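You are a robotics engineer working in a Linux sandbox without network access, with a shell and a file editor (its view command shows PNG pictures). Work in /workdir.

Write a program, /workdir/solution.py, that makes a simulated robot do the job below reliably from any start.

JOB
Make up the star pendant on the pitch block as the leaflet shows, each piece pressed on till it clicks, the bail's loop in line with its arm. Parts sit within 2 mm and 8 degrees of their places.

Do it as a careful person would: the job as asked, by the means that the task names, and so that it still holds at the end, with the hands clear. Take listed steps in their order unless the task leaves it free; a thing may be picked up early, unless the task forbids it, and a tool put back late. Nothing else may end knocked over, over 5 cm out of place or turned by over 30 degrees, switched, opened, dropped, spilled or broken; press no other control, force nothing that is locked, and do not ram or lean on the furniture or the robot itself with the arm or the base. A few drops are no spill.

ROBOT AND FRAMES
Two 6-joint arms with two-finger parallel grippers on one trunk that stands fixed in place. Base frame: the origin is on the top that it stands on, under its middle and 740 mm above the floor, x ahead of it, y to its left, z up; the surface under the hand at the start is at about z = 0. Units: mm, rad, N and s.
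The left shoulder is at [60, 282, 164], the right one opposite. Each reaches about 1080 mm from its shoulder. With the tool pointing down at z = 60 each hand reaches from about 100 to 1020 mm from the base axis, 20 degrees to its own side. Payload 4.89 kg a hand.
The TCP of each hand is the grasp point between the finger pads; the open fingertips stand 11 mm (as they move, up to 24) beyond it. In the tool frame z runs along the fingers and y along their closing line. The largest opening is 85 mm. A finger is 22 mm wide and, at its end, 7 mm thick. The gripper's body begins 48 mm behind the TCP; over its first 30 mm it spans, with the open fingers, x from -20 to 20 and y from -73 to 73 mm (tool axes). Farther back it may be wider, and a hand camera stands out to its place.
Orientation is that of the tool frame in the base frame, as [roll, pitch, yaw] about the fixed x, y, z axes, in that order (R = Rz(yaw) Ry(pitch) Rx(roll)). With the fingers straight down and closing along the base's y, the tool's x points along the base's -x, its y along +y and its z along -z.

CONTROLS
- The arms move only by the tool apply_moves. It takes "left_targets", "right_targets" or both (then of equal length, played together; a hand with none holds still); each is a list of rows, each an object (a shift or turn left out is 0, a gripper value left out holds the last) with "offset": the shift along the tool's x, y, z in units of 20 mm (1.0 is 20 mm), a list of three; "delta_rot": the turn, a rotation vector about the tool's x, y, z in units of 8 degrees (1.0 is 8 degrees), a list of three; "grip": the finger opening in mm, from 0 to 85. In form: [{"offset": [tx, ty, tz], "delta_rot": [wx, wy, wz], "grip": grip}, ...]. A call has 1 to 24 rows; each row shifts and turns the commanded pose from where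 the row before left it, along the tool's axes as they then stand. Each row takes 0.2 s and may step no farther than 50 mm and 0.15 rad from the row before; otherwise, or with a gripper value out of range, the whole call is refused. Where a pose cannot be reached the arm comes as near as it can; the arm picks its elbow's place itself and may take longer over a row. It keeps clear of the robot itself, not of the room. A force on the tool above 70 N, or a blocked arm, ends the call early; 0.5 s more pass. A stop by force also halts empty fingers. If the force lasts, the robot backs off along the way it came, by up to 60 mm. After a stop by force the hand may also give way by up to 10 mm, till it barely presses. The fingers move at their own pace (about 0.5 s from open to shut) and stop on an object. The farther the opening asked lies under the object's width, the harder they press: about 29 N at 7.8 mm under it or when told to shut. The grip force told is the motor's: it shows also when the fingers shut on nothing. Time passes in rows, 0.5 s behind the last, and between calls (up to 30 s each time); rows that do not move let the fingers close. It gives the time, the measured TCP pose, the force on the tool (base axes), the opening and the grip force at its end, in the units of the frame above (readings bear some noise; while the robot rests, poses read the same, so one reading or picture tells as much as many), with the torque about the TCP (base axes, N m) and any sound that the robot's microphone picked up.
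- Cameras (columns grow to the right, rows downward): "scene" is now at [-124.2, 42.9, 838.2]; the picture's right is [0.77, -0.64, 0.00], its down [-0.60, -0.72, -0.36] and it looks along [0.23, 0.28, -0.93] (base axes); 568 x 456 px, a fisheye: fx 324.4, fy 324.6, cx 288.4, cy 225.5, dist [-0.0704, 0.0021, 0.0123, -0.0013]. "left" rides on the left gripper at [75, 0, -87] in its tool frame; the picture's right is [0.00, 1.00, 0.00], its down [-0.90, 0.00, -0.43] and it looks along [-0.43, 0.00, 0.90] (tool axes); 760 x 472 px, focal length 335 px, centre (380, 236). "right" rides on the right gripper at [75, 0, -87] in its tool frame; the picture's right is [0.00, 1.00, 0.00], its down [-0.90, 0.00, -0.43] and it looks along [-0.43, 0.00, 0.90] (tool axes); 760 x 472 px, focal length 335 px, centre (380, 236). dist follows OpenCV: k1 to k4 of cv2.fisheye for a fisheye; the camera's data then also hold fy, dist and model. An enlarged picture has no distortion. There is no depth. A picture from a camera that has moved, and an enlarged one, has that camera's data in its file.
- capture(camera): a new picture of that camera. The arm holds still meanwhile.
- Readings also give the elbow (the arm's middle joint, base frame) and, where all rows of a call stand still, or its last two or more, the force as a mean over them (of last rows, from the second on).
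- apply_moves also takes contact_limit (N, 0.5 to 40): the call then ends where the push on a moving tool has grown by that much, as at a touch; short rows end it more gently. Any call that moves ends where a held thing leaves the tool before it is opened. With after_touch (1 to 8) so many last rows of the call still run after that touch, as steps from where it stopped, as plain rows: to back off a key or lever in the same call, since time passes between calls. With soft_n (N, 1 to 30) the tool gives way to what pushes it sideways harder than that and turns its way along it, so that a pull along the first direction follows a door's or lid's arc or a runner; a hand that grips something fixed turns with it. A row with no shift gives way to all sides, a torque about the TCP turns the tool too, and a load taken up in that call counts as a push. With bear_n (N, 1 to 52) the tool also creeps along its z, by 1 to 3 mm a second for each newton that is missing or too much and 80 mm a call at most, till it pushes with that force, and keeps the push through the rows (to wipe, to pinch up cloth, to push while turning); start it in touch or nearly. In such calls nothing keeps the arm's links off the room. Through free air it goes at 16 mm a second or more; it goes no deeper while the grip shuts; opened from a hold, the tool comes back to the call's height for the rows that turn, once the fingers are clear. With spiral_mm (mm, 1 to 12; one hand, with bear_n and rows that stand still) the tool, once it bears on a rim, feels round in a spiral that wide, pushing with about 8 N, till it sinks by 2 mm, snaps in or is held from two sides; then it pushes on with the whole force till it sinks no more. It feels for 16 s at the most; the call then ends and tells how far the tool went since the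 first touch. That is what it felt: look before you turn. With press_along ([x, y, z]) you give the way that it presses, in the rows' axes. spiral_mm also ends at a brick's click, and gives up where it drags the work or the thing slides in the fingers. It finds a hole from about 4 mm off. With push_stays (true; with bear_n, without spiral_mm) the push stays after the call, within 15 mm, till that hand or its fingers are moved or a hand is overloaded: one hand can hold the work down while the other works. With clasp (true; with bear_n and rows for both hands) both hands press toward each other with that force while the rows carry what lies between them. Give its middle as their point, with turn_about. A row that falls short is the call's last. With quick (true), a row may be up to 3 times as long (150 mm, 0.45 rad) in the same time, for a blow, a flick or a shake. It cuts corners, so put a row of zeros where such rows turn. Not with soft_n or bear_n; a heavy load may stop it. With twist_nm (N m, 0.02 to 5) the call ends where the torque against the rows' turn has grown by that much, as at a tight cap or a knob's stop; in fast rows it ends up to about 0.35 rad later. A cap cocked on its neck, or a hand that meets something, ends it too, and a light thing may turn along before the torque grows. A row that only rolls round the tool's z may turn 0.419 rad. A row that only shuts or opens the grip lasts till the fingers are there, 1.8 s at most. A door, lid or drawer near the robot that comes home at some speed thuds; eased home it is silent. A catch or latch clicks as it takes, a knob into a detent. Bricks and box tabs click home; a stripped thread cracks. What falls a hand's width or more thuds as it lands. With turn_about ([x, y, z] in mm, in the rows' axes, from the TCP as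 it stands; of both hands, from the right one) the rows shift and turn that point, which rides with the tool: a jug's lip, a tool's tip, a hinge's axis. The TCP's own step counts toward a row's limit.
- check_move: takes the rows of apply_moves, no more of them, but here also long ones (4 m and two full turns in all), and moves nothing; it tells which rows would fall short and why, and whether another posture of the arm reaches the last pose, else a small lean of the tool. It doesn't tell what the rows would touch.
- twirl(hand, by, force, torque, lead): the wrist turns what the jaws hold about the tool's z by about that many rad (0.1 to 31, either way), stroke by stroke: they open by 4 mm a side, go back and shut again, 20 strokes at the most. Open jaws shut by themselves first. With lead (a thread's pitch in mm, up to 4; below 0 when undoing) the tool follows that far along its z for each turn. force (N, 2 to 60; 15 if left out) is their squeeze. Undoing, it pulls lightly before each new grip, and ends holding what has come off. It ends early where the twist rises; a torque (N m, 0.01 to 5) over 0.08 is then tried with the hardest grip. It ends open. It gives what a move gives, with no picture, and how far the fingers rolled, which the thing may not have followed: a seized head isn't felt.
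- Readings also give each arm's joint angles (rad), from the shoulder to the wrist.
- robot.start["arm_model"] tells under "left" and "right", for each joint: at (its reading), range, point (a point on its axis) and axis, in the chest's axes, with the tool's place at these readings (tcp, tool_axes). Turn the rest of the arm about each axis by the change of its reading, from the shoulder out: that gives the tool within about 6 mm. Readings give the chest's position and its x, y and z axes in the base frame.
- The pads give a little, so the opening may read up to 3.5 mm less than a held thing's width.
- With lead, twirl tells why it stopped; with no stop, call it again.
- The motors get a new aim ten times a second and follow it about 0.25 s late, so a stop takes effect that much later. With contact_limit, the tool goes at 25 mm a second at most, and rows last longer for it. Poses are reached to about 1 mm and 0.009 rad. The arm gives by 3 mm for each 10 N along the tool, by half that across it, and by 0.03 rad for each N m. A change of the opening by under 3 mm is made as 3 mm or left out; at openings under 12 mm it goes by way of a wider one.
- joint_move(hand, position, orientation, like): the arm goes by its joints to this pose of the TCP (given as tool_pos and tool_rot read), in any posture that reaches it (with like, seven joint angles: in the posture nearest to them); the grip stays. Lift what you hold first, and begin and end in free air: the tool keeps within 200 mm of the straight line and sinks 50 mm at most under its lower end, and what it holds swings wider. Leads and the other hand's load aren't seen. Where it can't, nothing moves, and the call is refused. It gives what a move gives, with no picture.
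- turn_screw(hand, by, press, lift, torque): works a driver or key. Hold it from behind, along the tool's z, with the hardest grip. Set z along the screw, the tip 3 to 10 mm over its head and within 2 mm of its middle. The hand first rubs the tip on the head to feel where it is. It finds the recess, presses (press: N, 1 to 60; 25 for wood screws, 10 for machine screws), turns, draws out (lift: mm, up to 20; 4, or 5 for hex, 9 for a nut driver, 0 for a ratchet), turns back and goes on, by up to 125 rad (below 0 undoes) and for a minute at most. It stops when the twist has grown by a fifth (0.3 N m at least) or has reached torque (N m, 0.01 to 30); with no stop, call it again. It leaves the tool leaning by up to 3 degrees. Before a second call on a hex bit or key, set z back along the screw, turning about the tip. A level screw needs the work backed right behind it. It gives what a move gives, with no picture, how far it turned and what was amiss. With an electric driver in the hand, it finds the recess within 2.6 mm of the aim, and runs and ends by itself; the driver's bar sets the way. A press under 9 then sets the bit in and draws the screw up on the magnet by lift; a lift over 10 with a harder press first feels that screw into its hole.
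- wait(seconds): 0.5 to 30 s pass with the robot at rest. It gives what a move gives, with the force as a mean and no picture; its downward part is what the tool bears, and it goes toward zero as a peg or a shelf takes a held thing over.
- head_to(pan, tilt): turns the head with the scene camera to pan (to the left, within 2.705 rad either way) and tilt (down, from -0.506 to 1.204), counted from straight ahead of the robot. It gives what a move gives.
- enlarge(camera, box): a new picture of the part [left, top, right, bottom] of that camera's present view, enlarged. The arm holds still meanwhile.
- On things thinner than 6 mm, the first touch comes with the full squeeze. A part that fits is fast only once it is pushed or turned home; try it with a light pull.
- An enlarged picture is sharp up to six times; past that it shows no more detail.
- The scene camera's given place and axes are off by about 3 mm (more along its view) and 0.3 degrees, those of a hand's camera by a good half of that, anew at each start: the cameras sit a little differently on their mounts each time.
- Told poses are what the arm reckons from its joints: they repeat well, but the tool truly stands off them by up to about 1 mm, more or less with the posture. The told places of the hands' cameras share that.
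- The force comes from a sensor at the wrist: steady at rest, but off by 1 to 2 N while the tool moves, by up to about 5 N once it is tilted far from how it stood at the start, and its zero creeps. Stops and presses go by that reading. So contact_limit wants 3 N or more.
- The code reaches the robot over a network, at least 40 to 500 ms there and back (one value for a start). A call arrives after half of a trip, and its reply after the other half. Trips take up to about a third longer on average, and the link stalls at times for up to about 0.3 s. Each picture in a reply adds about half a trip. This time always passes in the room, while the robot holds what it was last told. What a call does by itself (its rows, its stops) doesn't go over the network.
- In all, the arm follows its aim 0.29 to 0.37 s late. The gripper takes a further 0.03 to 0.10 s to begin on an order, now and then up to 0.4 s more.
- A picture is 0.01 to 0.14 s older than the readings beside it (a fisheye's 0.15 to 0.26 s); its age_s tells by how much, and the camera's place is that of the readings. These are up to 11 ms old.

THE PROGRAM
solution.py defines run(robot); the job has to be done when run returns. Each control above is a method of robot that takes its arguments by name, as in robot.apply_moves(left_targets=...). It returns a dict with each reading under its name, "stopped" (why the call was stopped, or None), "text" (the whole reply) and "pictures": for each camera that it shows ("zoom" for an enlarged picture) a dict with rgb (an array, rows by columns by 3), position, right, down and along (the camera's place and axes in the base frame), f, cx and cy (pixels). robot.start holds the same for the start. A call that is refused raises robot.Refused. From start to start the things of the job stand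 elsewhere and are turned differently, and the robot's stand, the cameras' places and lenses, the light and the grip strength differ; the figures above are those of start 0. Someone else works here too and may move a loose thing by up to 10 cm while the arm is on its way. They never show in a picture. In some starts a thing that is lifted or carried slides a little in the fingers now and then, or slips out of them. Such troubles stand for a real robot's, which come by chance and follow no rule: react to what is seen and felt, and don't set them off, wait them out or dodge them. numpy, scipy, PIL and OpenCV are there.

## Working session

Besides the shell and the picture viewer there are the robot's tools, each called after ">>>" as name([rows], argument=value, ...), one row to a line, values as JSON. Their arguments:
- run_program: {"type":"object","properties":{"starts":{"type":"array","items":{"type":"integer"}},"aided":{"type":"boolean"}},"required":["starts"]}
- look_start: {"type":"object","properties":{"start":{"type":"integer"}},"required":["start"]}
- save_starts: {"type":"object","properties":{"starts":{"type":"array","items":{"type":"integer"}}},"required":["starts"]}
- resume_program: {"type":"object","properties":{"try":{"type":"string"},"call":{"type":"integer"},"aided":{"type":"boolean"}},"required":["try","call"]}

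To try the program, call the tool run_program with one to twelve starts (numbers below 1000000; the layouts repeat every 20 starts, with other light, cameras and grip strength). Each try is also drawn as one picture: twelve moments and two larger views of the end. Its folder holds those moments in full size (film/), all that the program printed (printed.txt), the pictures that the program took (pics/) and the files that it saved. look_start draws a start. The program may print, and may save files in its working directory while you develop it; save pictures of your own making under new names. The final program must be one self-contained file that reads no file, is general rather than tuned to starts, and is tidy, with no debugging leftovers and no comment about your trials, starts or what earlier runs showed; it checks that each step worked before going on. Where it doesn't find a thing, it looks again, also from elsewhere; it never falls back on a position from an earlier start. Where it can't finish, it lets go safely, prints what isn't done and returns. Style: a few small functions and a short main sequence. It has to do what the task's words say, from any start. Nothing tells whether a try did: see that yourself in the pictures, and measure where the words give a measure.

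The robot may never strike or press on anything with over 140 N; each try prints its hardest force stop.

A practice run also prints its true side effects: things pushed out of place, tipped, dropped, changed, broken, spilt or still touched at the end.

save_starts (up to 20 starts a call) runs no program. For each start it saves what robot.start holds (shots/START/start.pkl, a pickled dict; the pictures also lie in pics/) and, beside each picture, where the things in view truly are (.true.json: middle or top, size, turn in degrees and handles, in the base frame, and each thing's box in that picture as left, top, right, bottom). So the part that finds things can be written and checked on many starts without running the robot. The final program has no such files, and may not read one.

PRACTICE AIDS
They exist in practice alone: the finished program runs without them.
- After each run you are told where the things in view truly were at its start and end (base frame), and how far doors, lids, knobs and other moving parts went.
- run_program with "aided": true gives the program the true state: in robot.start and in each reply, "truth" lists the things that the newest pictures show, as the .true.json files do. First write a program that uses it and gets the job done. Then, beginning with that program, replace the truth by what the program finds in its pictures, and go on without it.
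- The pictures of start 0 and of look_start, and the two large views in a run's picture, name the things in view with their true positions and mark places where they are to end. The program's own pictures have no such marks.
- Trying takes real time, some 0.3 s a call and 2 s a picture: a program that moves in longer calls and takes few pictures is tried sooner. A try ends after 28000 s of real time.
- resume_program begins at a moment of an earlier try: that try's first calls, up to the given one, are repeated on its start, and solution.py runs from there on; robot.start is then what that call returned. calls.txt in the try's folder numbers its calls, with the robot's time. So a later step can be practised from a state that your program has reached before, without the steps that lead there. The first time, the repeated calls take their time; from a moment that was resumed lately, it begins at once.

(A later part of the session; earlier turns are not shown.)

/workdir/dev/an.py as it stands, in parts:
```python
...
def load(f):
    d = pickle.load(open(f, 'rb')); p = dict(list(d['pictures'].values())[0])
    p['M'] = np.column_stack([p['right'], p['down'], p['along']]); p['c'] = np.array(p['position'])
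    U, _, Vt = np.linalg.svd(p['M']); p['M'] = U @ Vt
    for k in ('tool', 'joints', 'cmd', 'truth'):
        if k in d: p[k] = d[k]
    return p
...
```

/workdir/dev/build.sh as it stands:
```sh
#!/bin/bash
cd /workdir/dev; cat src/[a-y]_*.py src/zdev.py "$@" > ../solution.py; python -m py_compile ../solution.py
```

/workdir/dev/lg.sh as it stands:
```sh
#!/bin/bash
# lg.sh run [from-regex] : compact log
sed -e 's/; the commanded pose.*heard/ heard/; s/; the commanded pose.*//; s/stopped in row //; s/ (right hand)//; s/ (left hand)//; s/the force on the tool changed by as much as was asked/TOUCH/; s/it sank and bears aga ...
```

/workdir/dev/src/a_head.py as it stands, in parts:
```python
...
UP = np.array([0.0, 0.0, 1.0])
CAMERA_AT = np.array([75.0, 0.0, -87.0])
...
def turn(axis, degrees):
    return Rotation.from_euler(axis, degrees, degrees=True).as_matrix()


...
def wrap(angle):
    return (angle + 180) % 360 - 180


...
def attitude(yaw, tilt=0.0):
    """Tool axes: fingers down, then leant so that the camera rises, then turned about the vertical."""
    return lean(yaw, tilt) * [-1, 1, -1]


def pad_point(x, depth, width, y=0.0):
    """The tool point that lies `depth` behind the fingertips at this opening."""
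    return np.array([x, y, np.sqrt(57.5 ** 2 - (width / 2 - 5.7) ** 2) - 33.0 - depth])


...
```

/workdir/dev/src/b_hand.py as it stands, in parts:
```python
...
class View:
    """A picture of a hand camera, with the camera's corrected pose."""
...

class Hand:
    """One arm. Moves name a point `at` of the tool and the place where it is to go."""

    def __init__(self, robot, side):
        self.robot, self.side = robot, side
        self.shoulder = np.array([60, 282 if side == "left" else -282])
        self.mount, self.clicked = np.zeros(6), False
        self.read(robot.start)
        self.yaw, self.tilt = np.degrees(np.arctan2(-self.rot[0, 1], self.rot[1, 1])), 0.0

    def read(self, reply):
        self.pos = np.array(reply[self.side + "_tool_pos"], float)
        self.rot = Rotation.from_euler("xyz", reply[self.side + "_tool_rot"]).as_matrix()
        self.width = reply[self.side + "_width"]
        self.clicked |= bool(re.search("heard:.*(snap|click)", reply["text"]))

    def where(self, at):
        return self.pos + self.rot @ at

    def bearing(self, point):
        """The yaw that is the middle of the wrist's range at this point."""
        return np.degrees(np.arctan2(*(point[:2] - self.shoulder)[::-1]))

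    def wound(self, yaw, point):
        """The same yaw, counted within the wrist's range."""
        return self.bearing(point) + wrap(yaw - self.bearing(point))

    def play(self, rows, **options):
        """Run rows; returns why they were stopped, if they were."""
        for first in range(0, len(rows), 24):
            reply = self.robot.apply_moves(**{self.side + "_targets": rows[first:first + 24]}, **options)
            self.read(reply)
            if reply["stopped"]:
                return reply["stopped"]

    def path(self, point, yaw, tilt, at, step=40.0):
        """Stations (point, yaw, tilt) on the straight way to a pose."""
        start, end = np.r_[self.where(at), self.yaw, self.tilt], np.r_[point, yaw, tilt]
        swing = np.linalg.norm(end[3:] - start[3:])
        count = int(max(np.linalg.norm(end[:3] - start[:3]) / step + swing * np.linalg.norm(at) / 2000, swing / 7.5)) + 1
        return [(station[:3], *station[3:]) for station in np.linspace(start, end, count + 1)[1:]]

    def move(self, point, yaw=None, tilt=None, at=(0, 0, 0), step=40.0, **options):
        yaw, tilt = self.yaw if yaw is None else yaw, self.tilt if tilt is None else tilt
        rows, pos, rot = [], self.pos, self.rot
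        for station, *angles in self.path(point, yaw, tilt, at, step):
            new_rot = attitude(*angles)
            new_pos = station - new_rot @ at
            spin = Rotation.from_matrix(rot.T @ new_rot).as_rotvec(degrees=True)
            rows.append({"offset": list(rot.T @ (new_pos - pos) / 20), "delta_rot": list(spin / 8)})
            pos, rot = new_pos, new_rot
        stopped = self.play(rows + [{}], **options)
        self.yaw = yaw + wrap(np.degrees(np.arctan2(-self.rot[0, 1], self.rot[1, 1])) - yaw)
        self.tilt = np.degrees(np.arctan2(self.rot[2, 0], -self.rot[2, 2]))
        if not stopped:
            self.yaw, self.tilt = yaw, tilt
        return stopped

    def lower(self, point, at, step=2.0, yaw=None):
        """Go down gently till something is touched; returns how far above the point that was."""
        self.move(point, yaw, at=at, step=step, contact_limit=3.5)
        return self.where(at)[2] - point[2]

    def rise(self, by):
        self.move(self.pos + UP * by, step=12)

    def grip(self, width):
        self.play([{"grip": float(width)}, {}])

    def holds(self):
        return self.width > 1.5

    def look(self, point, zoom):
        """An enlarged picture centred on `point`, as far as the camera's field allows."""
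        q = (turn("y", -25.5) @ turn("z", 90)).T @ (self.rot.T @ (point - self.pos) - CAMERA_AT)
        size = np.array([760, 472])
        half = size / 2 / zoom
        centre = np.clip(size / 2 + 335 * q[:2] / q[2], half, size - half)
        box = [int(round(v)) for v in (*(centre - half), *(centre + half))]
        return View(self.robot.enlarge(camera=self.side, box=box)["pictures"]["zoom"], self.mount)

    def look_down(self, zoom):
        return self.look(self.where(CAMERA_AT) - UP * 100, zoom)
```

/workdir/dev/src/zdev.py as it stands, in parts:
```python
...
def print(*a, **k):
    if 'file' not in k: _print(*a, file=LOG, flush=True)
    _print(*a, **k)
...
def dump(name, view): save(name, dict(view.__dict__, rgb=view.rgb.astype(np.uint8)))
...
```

>>> run_program(starts=[101,121,141,107,127,147,111,112,113,119], aided=true)

```text
start 101: the program ran to its end; ended at 174 s after 248 calls; force stops 0; side effects: none; picture: runs/016_start101/film.png
truly, at the start (base frame, mm): pitch block middle [303.0, 115.0, 12.0], turned -83.0 degrees; big silver star middle [299.0, 307.0, 17.0], turned -90.0 degrees; leaflet middle [543.0, 162.0, 133.0], turned -78.0 degrees; plate tray middle [300.0, 307.0, 7.0], turned -90.0 degrees
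truly, at the end (base frame, mm): pitch block middle [303.0, 115.0, 12.0], turned -83.0 degrees; big silver star middle [299.0, 307.0, 17.0], turned -90.0 degrees; amethyst middle [362.0, -21.0, 15.0], turned -33.0 degrees; garnet setting middle [314.0, -54.0, 12.0], turned 81.0 degrees; garnet setting middle [216.0, 2.0, 6.0], turned -84.0 degrees; turquoise setting middle [242.0, -134.0, 12.0], turned 116.0 degrees; turquoise setting middle [274.0, -93.0, 12.0], turned 86.0 degrees; moonstone setting middle [212.0, -27.0, 5.0], turned -164.0 degrees; drilled silver ball middle [283.0, -80.0, 11.0], turned 111.0 degrees; drilled silver ball middle [357.0, -179.0, 4.0], turned -176.0 degrees; drilled silver ball middle [363.0, -85.0, 10.0], turned 158.0 degrees; drilled silver ball middle [274.0, -137.0, 10.0], turned -69.0 degrees; bail middle [277.0, -42.0, 9.0], turned 128.0 degrees; stone tray middle [303.0, -75.0, 7.0], turned -90.0 degrees; leaflet middle [543.0, 162.0, 133.0], turned -78.0 degrees; plate tray middle [300.0, 307.0, 7.0], turned -90.0 degrees
calls 248 sim 156s real 488s

start 121: the program ran to its end; ended at 245 s after 248 calls; force stops 0; side effects: none; picture: runs/016_start121/film.png
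truly, at the start (base frame, mm): pitch block middle [303.0, 115.0, 12.0], turned -83.0 degrees; big silver star middle [300.0, 307.0, 17.0], turned -90.0 degrees; leaflet middle [543.0, 162.0, 133.0], turned -78.0 degrees; plate tray middle [301.0, 307.0, 7.0], turned -90.0 degrees; stone tray middle [303.0, -75.0, 7.0], turned -90.0 degrees
truly, at the end (base frame, mm): pitch block middle [303.0, 115.0, 12.0], turned -83.0 degrees; big silver star middle [300.0, 307.0, 17.0], turned -90.0 degrees; amethyst middle [362.0, -21.0, 15.0], turned -33.0 degrees; garnet setting middle [314.0, -54.0, 12.0], turned 81.0 degrees; garnet setting middle [216.0, 2.0, 6.0], turned -84.0 degrees; turquoise setting middle [242.0, -134.0, 12.0], turned 116.0 degrees; turquoise setting middle [274.0, -93.0, 12.0], turned 86.0 degrees; moonstone setting middle [212.0, -28.0, 5.0], turned -164.0 degrees; drilled silver ball middle [283.0, -80.0, 11.0], turned 111.0 degrees; drilled silver ball middle [357.0, -179.0, 4.0], turned -176.0 degrees; drilled silver ball middle [363.0, -85.0, 10.0], turned 158.0 degrees; drilled silver ball middle [274.0, -137.0, 10.0], turned -69.0 degrees; bail middle [277.0, -42.0, 9.0], turned 128.0 degrees; stone tray middle [303.0, -75.0, 7.0], turned -90.0 degrees; leaflet middle [543.0, 162.0, 133.0], turned -78.0 degrees; plate tray middle [301.0, 307.0, 7.0], turned -90.0 degrees
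calls 248 sim 190s real 535s

start 141: the program ran to its end; ended at 171 s after 248 calls; force stops 0; side effects: none; picture: runs/016_start141/film.png
truly, at the start (base frame, mm): pitch block middle [303.0, 115.0, 12.0], turned -83.0 degrees; big silver star middle [299.0, 307.0, 17.0], turned -90.0 degrees; leaflet middle [543.0, 162.0, 133.0], turned -78.0 degrees; plate tray middle [300.0, 307.0, 7.0], turned -90.0 degrees
truly, at the end (base frame, mm): pitch block middle [303.0, 115.0, 12.0], turned -83.0 degrees; big silver star middle [299.0, 307.0, 17.0], turned -90.0 degrees; amethyst middle [362.0, -21.0, 15.0], turned -33.0 degrees; garnet setting middle [314.0, -54.0, 12.0], turned 81.0 degrees; garnet setting middle [216.0, 2.0, 6.0], turned -84.0 degrees; turquoise setting middle [242.0, -134.0, 12.0], turned 116.0 degrees; turquoise setting middle [274.0, -93.0, 12.0], turned 86.0 degrees; moonstone setting middle [212.0, -27.0, 5.0], turned -164.0 degrees; drilled silver ball middle [283.0, -80.0, 11.0], turned 111.0 degrees; drilled silver ball middle [357.0, -179.0, 4.0], turned -176.0 degrees; drilled silver ball middle [363.0, -85.0, 10.0], turned 158.0 degrees; drilled silver ball middle [274.0, -137.0, 10.0], turned -69.0 degrees; bail middle [277.0, -42.0, 9.0], turned 128.0 degrees; stone tray middle [303.0, -75.0, 7.0], turned -90.0 degrees; leaflet middle [543.0, 162.0, 133.0], turned -78.0 degrees; plate tray middle [300.0, 307.0, 7.0], turned -90.0 degrees
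calls 248 sim 157s real 478s

start 107: the program ran to its end; ended at 175 s after 103 calls; force stops 0; side effects: none; picture: runs/016_start107/film.png
truly, at the start (base frame, mm): pitch block middle [269.0, 104.0, 12.0], turned -93.0 degrees; big silver star middle [262.0, 272.0, 17.0], turned -84.0 degrees; leaflet middle [491.0, 36.0, 133.0], turned -97.0 degrees
truly, at the end (base frame, mm): pitch block middle [269.0, 104.0, 12.0], turned -93.0 degrees; big silver star middle [262.0, 272.0, 17.0], turned -84.0 degrees; amethyst middle [295.0, -167.0, 15.0], turned -159.0 degrees; garnet setting middle [255.0, -24.0, 6.0], turned -87.0 degrees; garnet setting middle [253.0, -54.0, 12.0], turned -151.0 degrees; turquoise setting middle [336.0, -205.0, 6.0], turned -127.0 degrees; turquoise setting middle [253.0, -188.0, 12.0], turned -90.0 degrees; moonstone setting middle [225.0, -65.0, 11.0], turned 8.0 degrees; drilled silver ball middle [335.0, -123.0, 4.0], turned 49.0 degrees; drilled silver ball middle [376.0, -20.0, 5.0], turned 11.0 degrees; drilled silver ball middle [289.0, -21.0, 4.0], turned -155.0 degrees; drilled silver ball middle [317.0, -23.0, 4.0], turned -33.0 degrees; bail middle [263.0, -95.0, 9.0], turned -177.0 degrees; stone tray middle [253.0, -125.0, 7.0], turned -90.0 degrees; leaflet middle [491.0, 36.0, 133.0], turned -97.0 degrees; plate tray middle [263.0, 273.0, 7.0], turned -84.0 degrees
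calls 103 sim 175s real 428s

start 127: the program ran to its end; ended at 218 s after 108 calls; force stops 0; side effects: none; picture: runs/016_start127/film.png
truly, at the start (base frame, mm): pitch block middle [269.0, 104.0, 12.0], turned -93.0 degrees; big silver star middle [262.0, 272.0, 17.0], turned -84.0 degrees; leaflet middle [491.0, 36.0, 133.0], turned -97.0 degrees; plate tray middle [263.0, 273.0, 7.0], turned -84.0 degrees
truly, at the end (base frame, mm): pitch block middle [269.0, 104.0, 12.0], turned -93.0 degrees; big silver star middle [262.0, 272.0, 17.0], turned -84.0 degrees; amethyst middle [295.0, -167.0, 15.0], turned -159.0 degrees; garnet setting middle [255.0, -24.0, 6.0], turned -87.0 degrees; garnet setting middle [253.0, -54.0, 12.0], turned -151.0 degrees; turquoise setting middle [336.0, -205.0, 6.0], turned -127.0 degrees; turquoise setting middle [253.0, -188.0, 12.0], turned -90.0 degrees; moonstone setting middle [225.0, -65.0, 11.0], turned 8.0 degrees; drilled silver ball middle [335.0, -123.0, 4.0], turned 49.0 degrees; drilled silver ball middle [376.0, -20.0, 5.0], turned 11.0 degrees; drilled silver ball middle [289.0, -21.0, 4.0], turned -155.0 degrees; drilled silver ball middle [317.0, -23.0, 4.0], turned -33.0 degrees; bail middle [263.0, -95.0, 9.0], turned -177.0 degrees; stone tray middle [253.0, -125.0, 7.0], turned -90.0 degrees; leaflet middle [491.0, 36.0, 133.0], turned -97.0 degrees; plate tray middle [263.0, 273.0, 7.0], turned -84.0 degrees
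calls 108 sim 218s real 541s

start 147: the program ran to its end; ended at 200 s after 99 calls; force stops 0; side effects: none; picture: runs/016_start147/film.png
truly, at the start (base frame, mm): pitch block middle [269.0, 104.0, 12.0], turned -93.0 degrees; big silver star middle [262.0, 272.0, 17.0], turned -84.0 degrees; turquoise setting middle [336.0, -205.0, 6.0], turned -127.0 degrees; drilled silver ball middle [335.0, -123.0, 4.0], turned 49.0 degrees; drilled silver ball middle [376.0, -20.0, 5.0], turned 11.0 degrees; leaflet middle [491.0, 36.0, 133.0], turned -97.0 degrees; plate tray middle [263.0, 273.0, 7.0], turned -84.0 degrees; stone tray middle [253.0, -125.0, 7.0], turned -90.0 degrees
truly, at the end (base frame, mm): pitch block middle [269.0, 104.0, 12.0], turned -93.0 degrees; big silver star middle [262.0, 272.0, 17.0], turned -84.0 degrees; amethyst middle [295.0, -167.0, 15.0], turned -159.0 degrees; garnet setting middle [255.0, -24.0, 6.0], turned -87.0 degrees; garnet setting middle [253.0, -54.0, 12.0], turned -151.0 degrees; turquoise setting middle [336.0, -205.0, 6.0], turned -127.0 degrees; turquoise setting middle [253.0, -188.0, 12.0], turned -90.0 degrees; moonstone setting middle [225.0, -65.0, 11.0], turned 8.0 degrees; drilled silver ball middle [335.0, -123.0, 4.0], turned 49.0 degrees; drilled silver ball middle [376.0, -20.0, 5.0], turned 11.0 degrees; drilled silver ball middle [289.0, -21.0, 4.0], turned -155.0 degrees; drilled silver ball middle [317.0, -23.0, 4.0], turned -33.0 degrees; bail middle [263.0, -95.0, 9.0], turned -177.0 degrees; stone tray middle [253.0, -125.0, 7.0], turned -90.0 degrees; leaflet middle [491.0, 36.0, 133.0], turned -97.0 degrees; plate tray middle [263.0, 273.0, 7.0], turned -84.0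 degrees
calls 99 sim 200s real 469s

start 111: the program ran to its end; ended at 141 s after 86 calls; force stops 0; side effects: none; picture: runs/016_start111/film.png
truly, at the start (base frame, mm): pitch block middle [317.0, 149.0, 12.0], turned -89.0 degrees; big silver star middle [311.0, 305.0, 17.0], turned -87.0 degrees; drilled silver ball middle [385.0, -14.0, 4.0], turned -99.0 degrees; leaflet middle [533.0, 156.0, 133.0], turned -95.0 degrees; stone tray middle [303.0, -75.0, 7.0], turned -90.0 degrees; plate tray middle [312.0, 305.0, 7.0], turned -87.0 degrees
truly, at the end (base frame, mm): pitch block middle [317.0, 149.0, 12.0], turned -89.0 degrees; big silver star middle [311.0, 305.0, 17.0], turned -87.0 degrees; amethyst middle [361.0, -138.0, 15.0], turned 159.0 degrees; garnet setting middle [218.0, -13.0, 6.0], turned 119.0 degrees; garnet setting middle [257.0, 30.0, 6.0], turned 70.0 degrees; turquoise setting middle [208.0, -70.0, 6.0], turned 8.0 degrees; turquoise setting middle [305.0, -115.0, 12.0], turned -93.0 degrees; moonstone setting middle [288.0, -20.0, 11.0], turned 99.0 degrees; drilled silver ball middle [356.0, -44.0, 10.0], turned -155.0 degrees; drilled silver ball middle [256.0, -115.0, 10.0], turned 63.0 degrees; drilled silver ball middle [385.0, -14.0, 4.0], turned -99.0 degrees; drilled silver ball middle [220.0, -131.0, 4.0], turned 162.0 degrees; bail middle [261.0, -54.0, 16.0], turned -90.0 degrees; stone tray middle [303.0, -75.0, 7.0], turned -90.0 degrees; leaflet middle [533.0, 156.0, 133.0], turned -95.0 degrees; plate tray middle [312.0, 305.0, 7.0], turned -87.0 degrees
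calls 86 sim 141s real 340s

start 112: the program ran to its end; ended at 159 s after 98 calls; force stops 0; side effects: none; picture: runs/016_start112/film.png
truly, at the start (base frame, mm): pitch block middle [318.0, 154.0, 12.0], turned -92.0 degrees; big silver star middle [297.0, 355.0, 17.0], turned -111.0 degrees; drilled silver ball middle [392.0, -188.0, 4.0], turned -24.0 degrees; leaflet middle [546.0, 2.0, 133.0], turned -80.0 degrees; stone tray middle [311.0, -70.0, 7.0], turned -89.0 degrees; plate tray middle [298.0, 354.0, 7.0], turned -111.0 degrees
truly, at the end (base frame, mm): pitch block middle [318.0, 154.0, 12.0], turned -92.0 degrees; big silver star middle [297.0, 355.0, 17.0], turned -111.0 degrees; amethyst middle [211.0, -204.0, 9.0], turned -79.0 degrees; garnet setting middle [219.0, 18.0, 6.0], turned 109.0 degrees; garnet setting middle [220.0, -56.0, 6.0], turned -29.0 degrees; turquoise setting middle [282.0, -103.0, 12.0], turned 85.0 degrees; turquoise setting middle [351.0, -25.0, 12.0], turned 61.0 degrees; moonstone setting middle [312.0, -55.0, 11.0], turned -164.0 degrees; drilled silver ball middle [351.0, 12.0, 10.0], turned 106.0 degrees; drilled silver ball middle [248.0, -94.0, 10.0], turned 100.0 degrees; drilled silver ball middle [392.0, -188.0, 4.0], turned -24.0 degrees; drilled silver ball middle [319.0, -148.0, 10.0], turned 127.0 degrees; bail middle [304.0, -31.0, 9.0], turned 91.0 degrees; stone tray middle [311.0, -70.0, 7.0], turned -89.0 degrees; leaflet middle [546.0, 2.0, 133.0], turned -80.0 degrees; plate tray middle [298.0, 354.0, 7.0], turned -111.0 degrees
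calls 98 sim 159s real 397s

start 113: the program ran to its end; ended at 200 s after 98 calls; force stops 0; side effects: none; picture: runs/016_start113/film.png
truly, at the start (base frame, mm): pitch block middle [267.0, 124.0, 12.0], turned -99.0 degrees; big silver star middle [271.0, 309.0, 17.0], turned -88.0 degrees; leaflet middle [491.0, 65.0, 133.0], turned -97.0 degrees; plate tray middle [272.0, 309.0, 7.0], turned -88.0 degrees; stone tray middle [253.0, -75.0, 7.0], turned -90.0 degrees
truly, at the end (base frame, mm): pitch block middle [267.0, 124.0, 12.0], turned -99.0 degrees; big silver star middle [271.0, 309.0, 17.0], turned -88.0 degrees; amethyst middle [278.0, -74.0, 15.0], turned 26.0 degrees; garnet setting middle [253.0, -12.0, 12.0], turned -90.0 degrees; turquoise setting middle [270.0, -121.0, 12.0], turned 72.0 degrees; turquoise setting middle [286.0, 6.0, 12.0], turned -17.0 degrees; moonstone setting middle [227.0, -7.0, 11.0], turned 81.0 degrees; drilled silver ball middle [269.0, -175.0, 4.0], turned -43.0 degrees; drilled silver ball middle [194.0, -159.0, 10.0], turned -65.0 degrees; drilled silver ball middle [306.0, -147.0, 10.0], turned -128.0 degrees; stone tray middle [253.0, -75.0, 7.0], turned -90.0 degrees; plate tray middle [272.0, 309.0, 7.0], turned -88.0 degrees; leaflet middle [491.0, 65.0, 133.0], turned -97.0 degrees
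calls 98 sim 200s real 506s

start 119: the program ran to its end; ended at 104 s after 72 calls; force stops 0; side effects: none; picture: runs/016_start119/film.png
truly, at the start (base frame, mm): pitch block middle [278.0, 95.0, 12.0], turned -90.0 degrees; big silver star middle [269.0, 275.0, 17.0], turned -82.0 degrees; leaflet middle [488.0, 35.0, 133.0], turned -95.0 degrees; plate tray middle [270.0, 276.0, 7.0], turned -82.0 degrees
truly, at the end (base frame, mm): pitch block middle [278.0, 95.0, 12.0], turned -90.0 degrees; big silver star middle [269.0, 275.0, 17.0], turned -82.0 degrees; amethyst middle [223.0, -136.0, 15.0], turned 5.0 degrees; garnet setting middle [231.0, -20.0, 6.0], turned 50.0 degrees; garnet setting middle [171.0, -48.0, 6.0], turned 139.0 degrees; turquoise setting middle [194.0, -175.0, 12.0], turned 171.0 degrees; moonstone setting middle [233.0, -50.0, 11.0], turned -127.0 degrees; drilled silver ball middle [232.0, -227.0, 4.0], turned -144.0 degrees; drilled silver ball middle [179.0, -229.0, 4.0], turned 34.0 degrees; bail middle [211.0, -104.0, 16.0], turned -90.0 degrees; stone tray middle [253.0, -125.0, 7.0], turned -90.0 degrees; leaflet middle [488.0, 35.0, 133.0], turned -95.0 degrees; plate tray middle [270.0, 276.0, 7.0], turned -82.0 degrees
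Traceback (most recent call last):
  File "solution.py", line 1074, in run
    try: main(Spy(robot))
         ~~~~^^^^^^^^^^^^
  File "solution.py", line 1095, in main
    try: examine(b, s)
         ~~~~~~~^^^^^^
  File "solution.py", line 623, in examine
    views = [bench.view(bench.right, point, distance, aside, 6, yaw) for distance, aside, count in ((160, 0, 1), (180, 27, 2))
             ~~~~~~~~~~^^^^^^^^^^^^^^^^^^^^^^^^^^^^^^^^^^^^^^^^^^^^^
  File "solution.py", line 525, in view
    self.travel(hand, point, yaw, tilt, sight_point(distance, aside))
    ~~~~~~~~~~~^^^^^^^^^^^^^^^^^^^^^^^^^^^^^^^^^^^^^^^^^^^^^^^^^^^^^^
  File "solution.py", line 521, in travel
    if hand.move(point, yaw, tilt, at) or np.linalg.norm(hand.where(at) - point) > 5:
       ~~~~~~~~~^^^^^^^^^^^^^^^^^^^^^^
  File "solution.py", line 159, in move
    stopped = self.play(rows + [{}], **options)
  File "solution.py", line 138, in play
    reply = self.robot.apply_moves(**{self.side + "_targets": rows[first:first + 24]}, **options)
  File "solution.py", line 1014, in call
    r = getattr(self.r, name)(**k); G['n'] += 1; G['t'] = r.get('time_s', G['t'])
Refused: row 1 steps farther than a row can; nothing moved

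calls 71 sim 103s real 273s
```

```bash
cd /workdir/dev; grep -A6 -e '^[0-9]* -[0-9]* -\?[0-9]* -\?[0-9]* ' ../runs/016_start101/log.txt | cut -c1-420 | head -12; grep REACH ../runs/016_start101/log.txt; ./lg.sh 016_start119 | tail -30 | cut -c1-200 | grep -v -e fit_piece -e '^ *File' -e '~~'; grep -h -e "did not get" ../runs/016_*/log.txt; tail -3 ../runs/016_start119/calls.txt | cut -c1-600; python - <<'E'
import pickle
s=pickle.load(open('/workdir/shots/19/start.pkl','rb')); print(s['right_elbow'], s['right_joint angles'], s['arm_model']['right']['point'][:2], s['chest position'])
E
```

```text
260 -290 0 -22 right hand would fall short: row 2, 3 (row 2: the arm would meet the robot's body; short by 47.0 mm and 0.157 rad; no clear posture reaches the last pose from here; it does with the tool turned by [-0.244, 0.017, -0.105] rad about the base axes)
260 -290 0 -11 right hand would fall short: row 2, 3 (row 2: the arm would meet the robot's body; short by 21.0 mm and 0.035 rad; no clear posture reaches the last pose from here; it does with the tool turned by [-0.175, 0.192, -0.035] rad about the base axes)
260 -290 0 0 right hand would fall short: row 3 (row 3: the arm would meet the robot's body; short by 13.0 mm and 0.0 rad; no clear posture reaches the last pose from here; it does with the tool turned by [-0.262, 0.017, 0.0] rad about the base axes)
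260 -290 60 0 right hand would fall short: row 3 (row 3: the arm would meet the robot's body; short by 13.0 mm and 0.0 rad; no clear posture reaches the last pose from here; it does with the tool turned by [-0.14, -0.227, 0.0] rad about the base axes)
260 -290 -60 0 right hand would fall short: row 3 (row 3: the arm would meet the robot's body; short by 13.0 mm and 0.0 rad; no clear posture reaches the last pose from here; it does with the tool turned by [-0.122, 0.227, 0.0] rad about the base axes)
260 -290 150 0 right hand would fall short: row 3 (row 3: the arm would meet the robot's body; short by 13.0 mm and 0.0 rad; no clear posture reaches the last pose from here; it does with the tool turned by [0.052, -0.262, 0.0] rad about the base axes)
260 -290 90 -11 right hand would fall short: row 3 (row 3: the arm would meet the robot's body; short by 35.0 mm and 0.0 rad; no clear posture reaches the last pose from here; it does with the tool turned by [-0.192, -0.175, -0.035] rad about the base axes)
REACH 260 -290  -- -- -- -- -- -- -- ok ok ok
260 -360 0 -22 right hand would fall short: row 1, 2, 3 (row 1: the arm would meet the robot's body; short by 17.0 mm and 0.017 rad; no clear posture reaches the last pose from here; it does with the tool turned by [-0.227, 0.087, -0.105] rad about the base axes)
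REACH 260 -360  -- -- -- -- -- -- -- ok ok ok
REACH 300 -290  -- -- ok ok ok ok ok ok ok ok
REACH 300 -360  -- -- -- -- -- -- -- ok ok ok
REACH 260 -290  -- -- -- -- -- -- -- ok ok ok
REACH 260 -360  -- -- -- -- -- -- -- ok ok ok
REACH 300 -290  -- -- ok ok ok ok ok ok ok ok
REACH 300 -360  -- -- -- -- -- -- -- ok ok ok
REACH 340 -290  -- ok ok ok ok ok ok ok ok ok
REACH 340 -360  -- -- ok ok ok ok ok ok ok ok
REACH 380 -290  -- ok ok ok ok ok ok ok ok ok
REACH 380 -360  -- ok ok ok ok ok ok ok ok ok
REACH 420 -290  ok ok ok ok ok ok ok ok ok ok
REACH 420 -360  ok ok ok ok ok ok ok ok ok ok
REACH 200 -180  -- -- ok ok ok ok ok ok ok ok
REACH 200 -120  -- ok ok ok ok ok ok ok ok ok
REACH 240 -180  -- -- ok ok ok ok ok ok ok ok
REACH 160 -100  -- ok ok ok ok ok ok ok ok ok
REACH 160 0  ok ok ok ok ok ok ok ok ok ok
Traceback (most recent call last):
Refused: row 1 steps farther than a row can; nothing moved

calls 71 sim 103s real 273s
69 102.3 s enlarge
70 103.4 s apply_moves
71 103.5 s enlarge
[44.1, -410.0, 589.0] [-0.188, -0.042, 0.0, 1.747, 1.707, 1.573, -0.19] [[60.0, -420.0, 0.0], [85.9, -284.5, 0.0]] [0.0, 0.1, 164.0]
```

```bash
cd /workdir/dev; python - <<'E'
p='src/b_hand.py'; s=open(p).read()
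a=s.index('class Hand:'); 
s=s[:a]+'''class Hand:
    """One arm. Moves name a point `at` of the tool and the place where it is to go."""

    def __init__(self, robot, side):
        self.robot, self.side = robot, side
        self.foot = np.array(robot.start["arm_model"][side]["point"][0][:2])
        self.mount, self.clicked, self.yaw = np.zeros(6), False, 0.0
        self.read(robot.start)

    def read(self, reply):
        self.pos = np.array(reply[self.side + "_tool_pos"], float)
        self.rot = Rotation.from_euler("xyz", reply[self.side + "_tool_rot"]).as_matrix()
        self.yaw += wrap(np.degrees(np.arctan2(-self.rot[0, 1], self.rot[1, 1])) - self.yaw)
        self.tilt = np.degrees(np.arctan2(self.rot[2, 0], -self.rot[2, 2]))
        self.width = reply[self.side + "_width"]
        self.clicked |= bool(re.search("heard:.*(snap|click)", reply["text"]))

    def where(self, at):
        return self.pos + self.rot @ at

    def bearing(self, point):
        """The yaw that is the middle of the wrist's range at this point."""
        x, y = point[:2] - self.foot
        return np.degrees(np.arctan2(y, x) + np.sign(self.foot[1]) * np.arcsin(133 / max(np.hypot(x, y), 133)))

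    def wound(self, yaw, point):
        """The same yaw, counted within the wrist's range."""
        return self.bearing(point) + wrap(yaw - self.bearing(point))

    def path(self, point, yaw, tilt, at, step=40.0, turn_step=7.0):
        """Poses of the TCP, as (position, axes), on the straight way to a pose."""
        slant = Rotation.from_matrix(attitude(self.yaw, self.tilt).T @ self.rot).as_rotvec()
        start, end = np.r_[self.where(at), self.yaw, self.tilt, slant], np.r_[point, yaw, tilt, 0, 0, 0]
        way, swing = np.linalg.norm((end - start)[:3]), np.linalg.norm((end - start)[3:5]) + np.degrees(np.linalg.norm(slant))
        count = int(max((way + np.radians(swing) * np.hypot(*at[:2])) / step, swing / turn_step)) + 1
        stations = np.linspace(start, end, count + 1)[1:]
        axes = [attitude(*station[3:5]) @ Rotation.from_rotvec(station[5:]).as_matrix() for station in stations]
        return [(station[:3] - rot @ at, rot) for station, rot in zip(stations, axes)]

    def rows(self, poses):
        return [{"offset": list(rot.T @ (new_pos - pos) / 20),
                 "delta_rot": list(Rotation.from_matrix(rot.T @ new_rot).as_rotvec(degrees=True) / 8)}
                for (pos, rot), (new_pos, new_rot) in zip([(self.pos, self.rot)] + poses, poses)]

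    def reaches(self, point, yaw, tilt, at):
        rows = self.rows(self.path(point, yaw, tilt, at, 150, 40))
        return "fall short" not in self.robot.check_move(**{self.side + "_targets": rows})["text"]

    def play(self, rows, **options):
        """Run rows; returns why they were stopped, if they were."""
        for first in range(0, len(rows), 24):
            reply = self.robot.apply_moves(**{self.side + "_targets": rows[first:first + 24]}, **options)
            self.read(reply)
            if reply["stopped"]:
                return reply["stopped"]

    def move(self, point, yaw=None, tilt=None, at=(0, 0, 0), step=40.0, **options):
        """A yaw or tilt that is left out stays as it was last asked."""
        self.aim = self.aim[0] if yaw is None else yaw, self.aim[1] if tilt is None else tilt
        return self.play(self.rows(self.path(point, *self.aim, at, step)) + [{}], **options)

    def lower(self, point, at, step=2.0, yaw=None):
        """Go down gently till something is touched; returns how far above the point that was."""
        self.move(point, yaw, at=at, step=step, contact_limit=3.5)
        return self.where(at)[2] - point[2]

    def rise(self, by):
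        self.move(self.pos + UP * by, self.yaw, self.tilt, step=12)

    def grip(self, width):
        self.play([{"grip": float(width)}, {}])

    def holds(self):
        return self.width > 1.5

    def look(self, point, zoom):
        """An enlarged picture centred on `point`, as far as the camera's field allows."""
        q = (turn("y", -25.5) @ turn("z", 90)).T @ (self.rot.T @ (point - self.pos) - CAMERA_AT)
        size = np.array([760, 472])
        half = size / 2 / zoom
        centre = np.clip(size / 2 + 335 * q[:2] / q[2], half, size - half)
        box = [int(round(v)) for v in (*(centre - half), *(centre + half))]
        return View(self.robot.enlarge(camera=self.side, box=box)["pictures"]["zoom"], self.mount)

    def look_down(self, zoom):
        return self.look(self.where(CAMERA_AT) - UP * 100, zoom)


'''
s=s.replace("self.mount, self.clicked, self.yaw = np.zeros(6), False, 0.0","self.mount, self.clicked, self.yaw, self.aim = np.zeros(6), False, 0.0, (0.0, 0.0)")
s=s.replace("np.hypot(*at[:2])","np.linalg.norm(at)")
open(p,'w').write(s)
E
cat > e11.py <<'E'
def main(robot):
    L, R = Hand(robot, 'left'), Hand(robot, 'right')
    for h in (L, R): h.move([*h.pos[:2], 390])
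    at = pad_point(0, 0, 12)
    for park in ([400, -330, 420], [450, -430, 450], [500, -280, 480]):
        L.move([400, 330, 420], 0); R.move(park, 0); L.move([230, -50, 200], -60)
        print('park', park, R.pos, L.pos)
        for x, y in ((179, -229), (232, -227), (194, -175), (150, -200), (200, -290), (280, -300), (300, -370)):
            p = np.array([x, y, 2.]); be = L.bearing(p)
            print(x, y, round(be), [int(L.reaches(p, be + d, 0, at)) for d in (-160, -120, -80, -40, 0, 40, 80, 120, 160)])
        print(robot.check_move(left_targets=L.rows(L.path(np.array([179, -229, 2.]), -90, 0, at, 150, 40)))['text'][:300])
    L.move([400, 330, 420], 0); R.move([260, -150, 150], 60)
    for x, y in ((179, -229), (232, -227), (194, -175)):
        p = np.array([x, y, 2.])
        print(x, y, [[int(R.reaches(p, yaw, t, at)) for t in (0, 5, 10, 15)] for yaw in (0, 45, 90, 135)], [int(R.reaches(p + UP * h, 60, 0, at)) for h in (25, 50, 75, 100)])
    base = np.array([250., -170, 140]); socket = pad_point(5, 3, 8.2)
    R.grip(8); R.move(base, -60, 0, socket); print(R.reaches(base, -60, 90, socket)); print(R.move(base, -60, 90, socket), R.where(socket), R.tilt)
    la = pad_point(2, -10.5, 4); L.grip(16)
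    print(L.move(base + UP * 120, 30, 0, la), L.where(la))
    print(robot.check_move(left_targets=L.rows(L.path(base, 30, 0, la, 10, 40)))['text'][:400])
    print(L.lower(base, la, 4), L.where(la)); dump('hand', L.look(base, 2)); dump('hand2', R.look(base, 2))
    L.rise(60)
E
./build.sh e11.py
```

```text
(no output)
```

>>> run_program(starts=[19], aided=true)

```text
start 19: the program ran to its end; ended at 73 s after 277 calls; force stops 0; side effects: none; picture: runs/017_start19/film.png
truly, at the start (base frame, mm): pitch block middle [278.0, 95.0, 12.0], turned -90.0 degrees; big silver star middle [269.0, 275.0, 17.0], turned -82.0 degrees; amethyst middle [223.0, -136.0, 15.0], turned 5.0 degrees; leaflet middle [488.0, 35.0, 133.0], turned -95.0 degrees; plate tray middle [270.0, 276.0, 7.0], turned -82.0 degrees
truly, at the end (base frame, mm): pitch block middle [278.0, 95.0, 12.0], turned -90.0 degrees; big silver star middle [269.0, 275.0, 17.0], turned -82.0 degrees; amethyst middle [223.0, -136.0, 15.0], turned 5.0 degrees; garnet setting middle [231.0, -20.0, 6.0], turned 50.0 degrees; garnet setting middle [171.0, -48.0, 6.0], turned 139.0 degrees; drilled silver ball middle [310.0, -131.0, 10.0], turned -154.0 degrees; bail middle [211.0, -104.0, 16.0], turned -90.0 degrees; stone tray middle [253.0, -125.0, 7.0], turned -90.0 degrees; leaflet middle [488.0, 35.0, 133.0], turned -95.0 degrees
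park [400, -330, 420] [ 400.7 -329.9  421.1] [227.2 -49.1 200.2]
179 -229 -68 [0, 0, 0, 0, 0, 0, 0, 0, 0]
232 -227 -64 [1, 1, 1, 1, 1, 1, 0, 0, 1]
194 -175 -65 [1, 1, 1, 1, 1, 1, 1, 0, 1]
150 -200 -69 [0, 0, 0, 0, 0, 0, 0, 0, 0]
200 -290 -68 [0, 0, 0, 0, 0, 0, 0, 0, 0]
280 -300 -63 [1, 1, 1, 1, 1, 1, 1, 1, 1]
300 -370 -64 [1, 1, 1, 1, 1, 1, 1, 1, 1]
left hand would fall short: row 2 (row 2: the arm would meet the other arm; short by 48.0 mm and 0.105 rad; no clear posture reaches the last pose from here; it does with the tool turned by [-0.262, 0.0, 0.0] rad about the base axes)
park [450, -430, 450] [ 450.  -430.5  448.6] [229.3 -49.6 198.4]
179 -229 -68 [0, 0, 0, 0, 0, 0, 0, 0, 0]
232 -227 -64 [0, 1, 1, 1, 0, 1, 0, 0, 0]
194 -175 -65 [1, 1, 1, 1, 1, 1, 1, 0, 0]
150 -200 -69 [0, 0, 0, 0, 0, 0, 0, 0, 0]
200 -290 -68 [0, 0, 0, 0, 0, 0, 0, 0, 0]
280 -300 -63 [1, 1, 1, 1, 1, 0, 0, 0, 0]
300 -370 -64 [1, 1, 1, 1, 1, 1, 0, 0, 0]
left hand would fall short: row 2 (row 2: the arm would meet the other arm; short by 55.0 mm and 0.122 rad; no clear posture reaches the last pose from here; it does with the tool turned by [-0.524, 0.0, 0.0] rad about the base axes)
park [500, -280, 480] [ 500.7 -279.8  479.8] [230.7 -49.9 198.2]
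179 -229 -68 [0, 0, 0, 1, 0, 1, 0, 0, 0]
232 -227 -64 [1, 1, 1, 1, 1, 1, 1, 1, 1]
194 -175 -65 [1, 1, 1, 1, 1, 1, 1, 0, 1]
150 -200 -69 [0, 0, 0, 0, 0, 0, 0, 0, 0]
200 -290 -68 [1, 1, 1, 0, 0, 0, 0, 0, 0]
280 -300 -63 [1, 1, 1, 1, 1, 1, 1, 1, 1]
300 -370 -64 [1, 1, 1, 1, 1, 1, 1, 1, 1]
left hand would fall short: row 2 (row 2: the arm would meet the other arm; short by 22.0 mm and 0.052 rad; no clear posture reaches the last pose from here; it does with the tool turned by [0.0, 0.262, 0.0] rad about the base axes)
179 -229 [[0, 0, 1, 1], [0, 1, 1, 1], [0, 0, 1, 1], [0, 0, 0, 0]] [0, 1, 1, 1]
232 -227 [[1, 1, 1, 1], [1, 1, 1, 1], [1, 1, 1, 1], [1, 1, 1, 1]] [1, 1, 1, 1]
194 -175 [[1, 1, 1, 1], [1, 1, 1, 1], [1, 1, 1, 1], [1, 1, 1, 1]] [1, 1, 1, 1]
True
None [ 250.15 -170.04  140.86] 89.89711723350041
None [ 249.8  -169.95  259.22]
every row is in reach
0.015242853213806029 [ 251.12 -169.65  140.02]
calls 277 sim 73s real 171s
```

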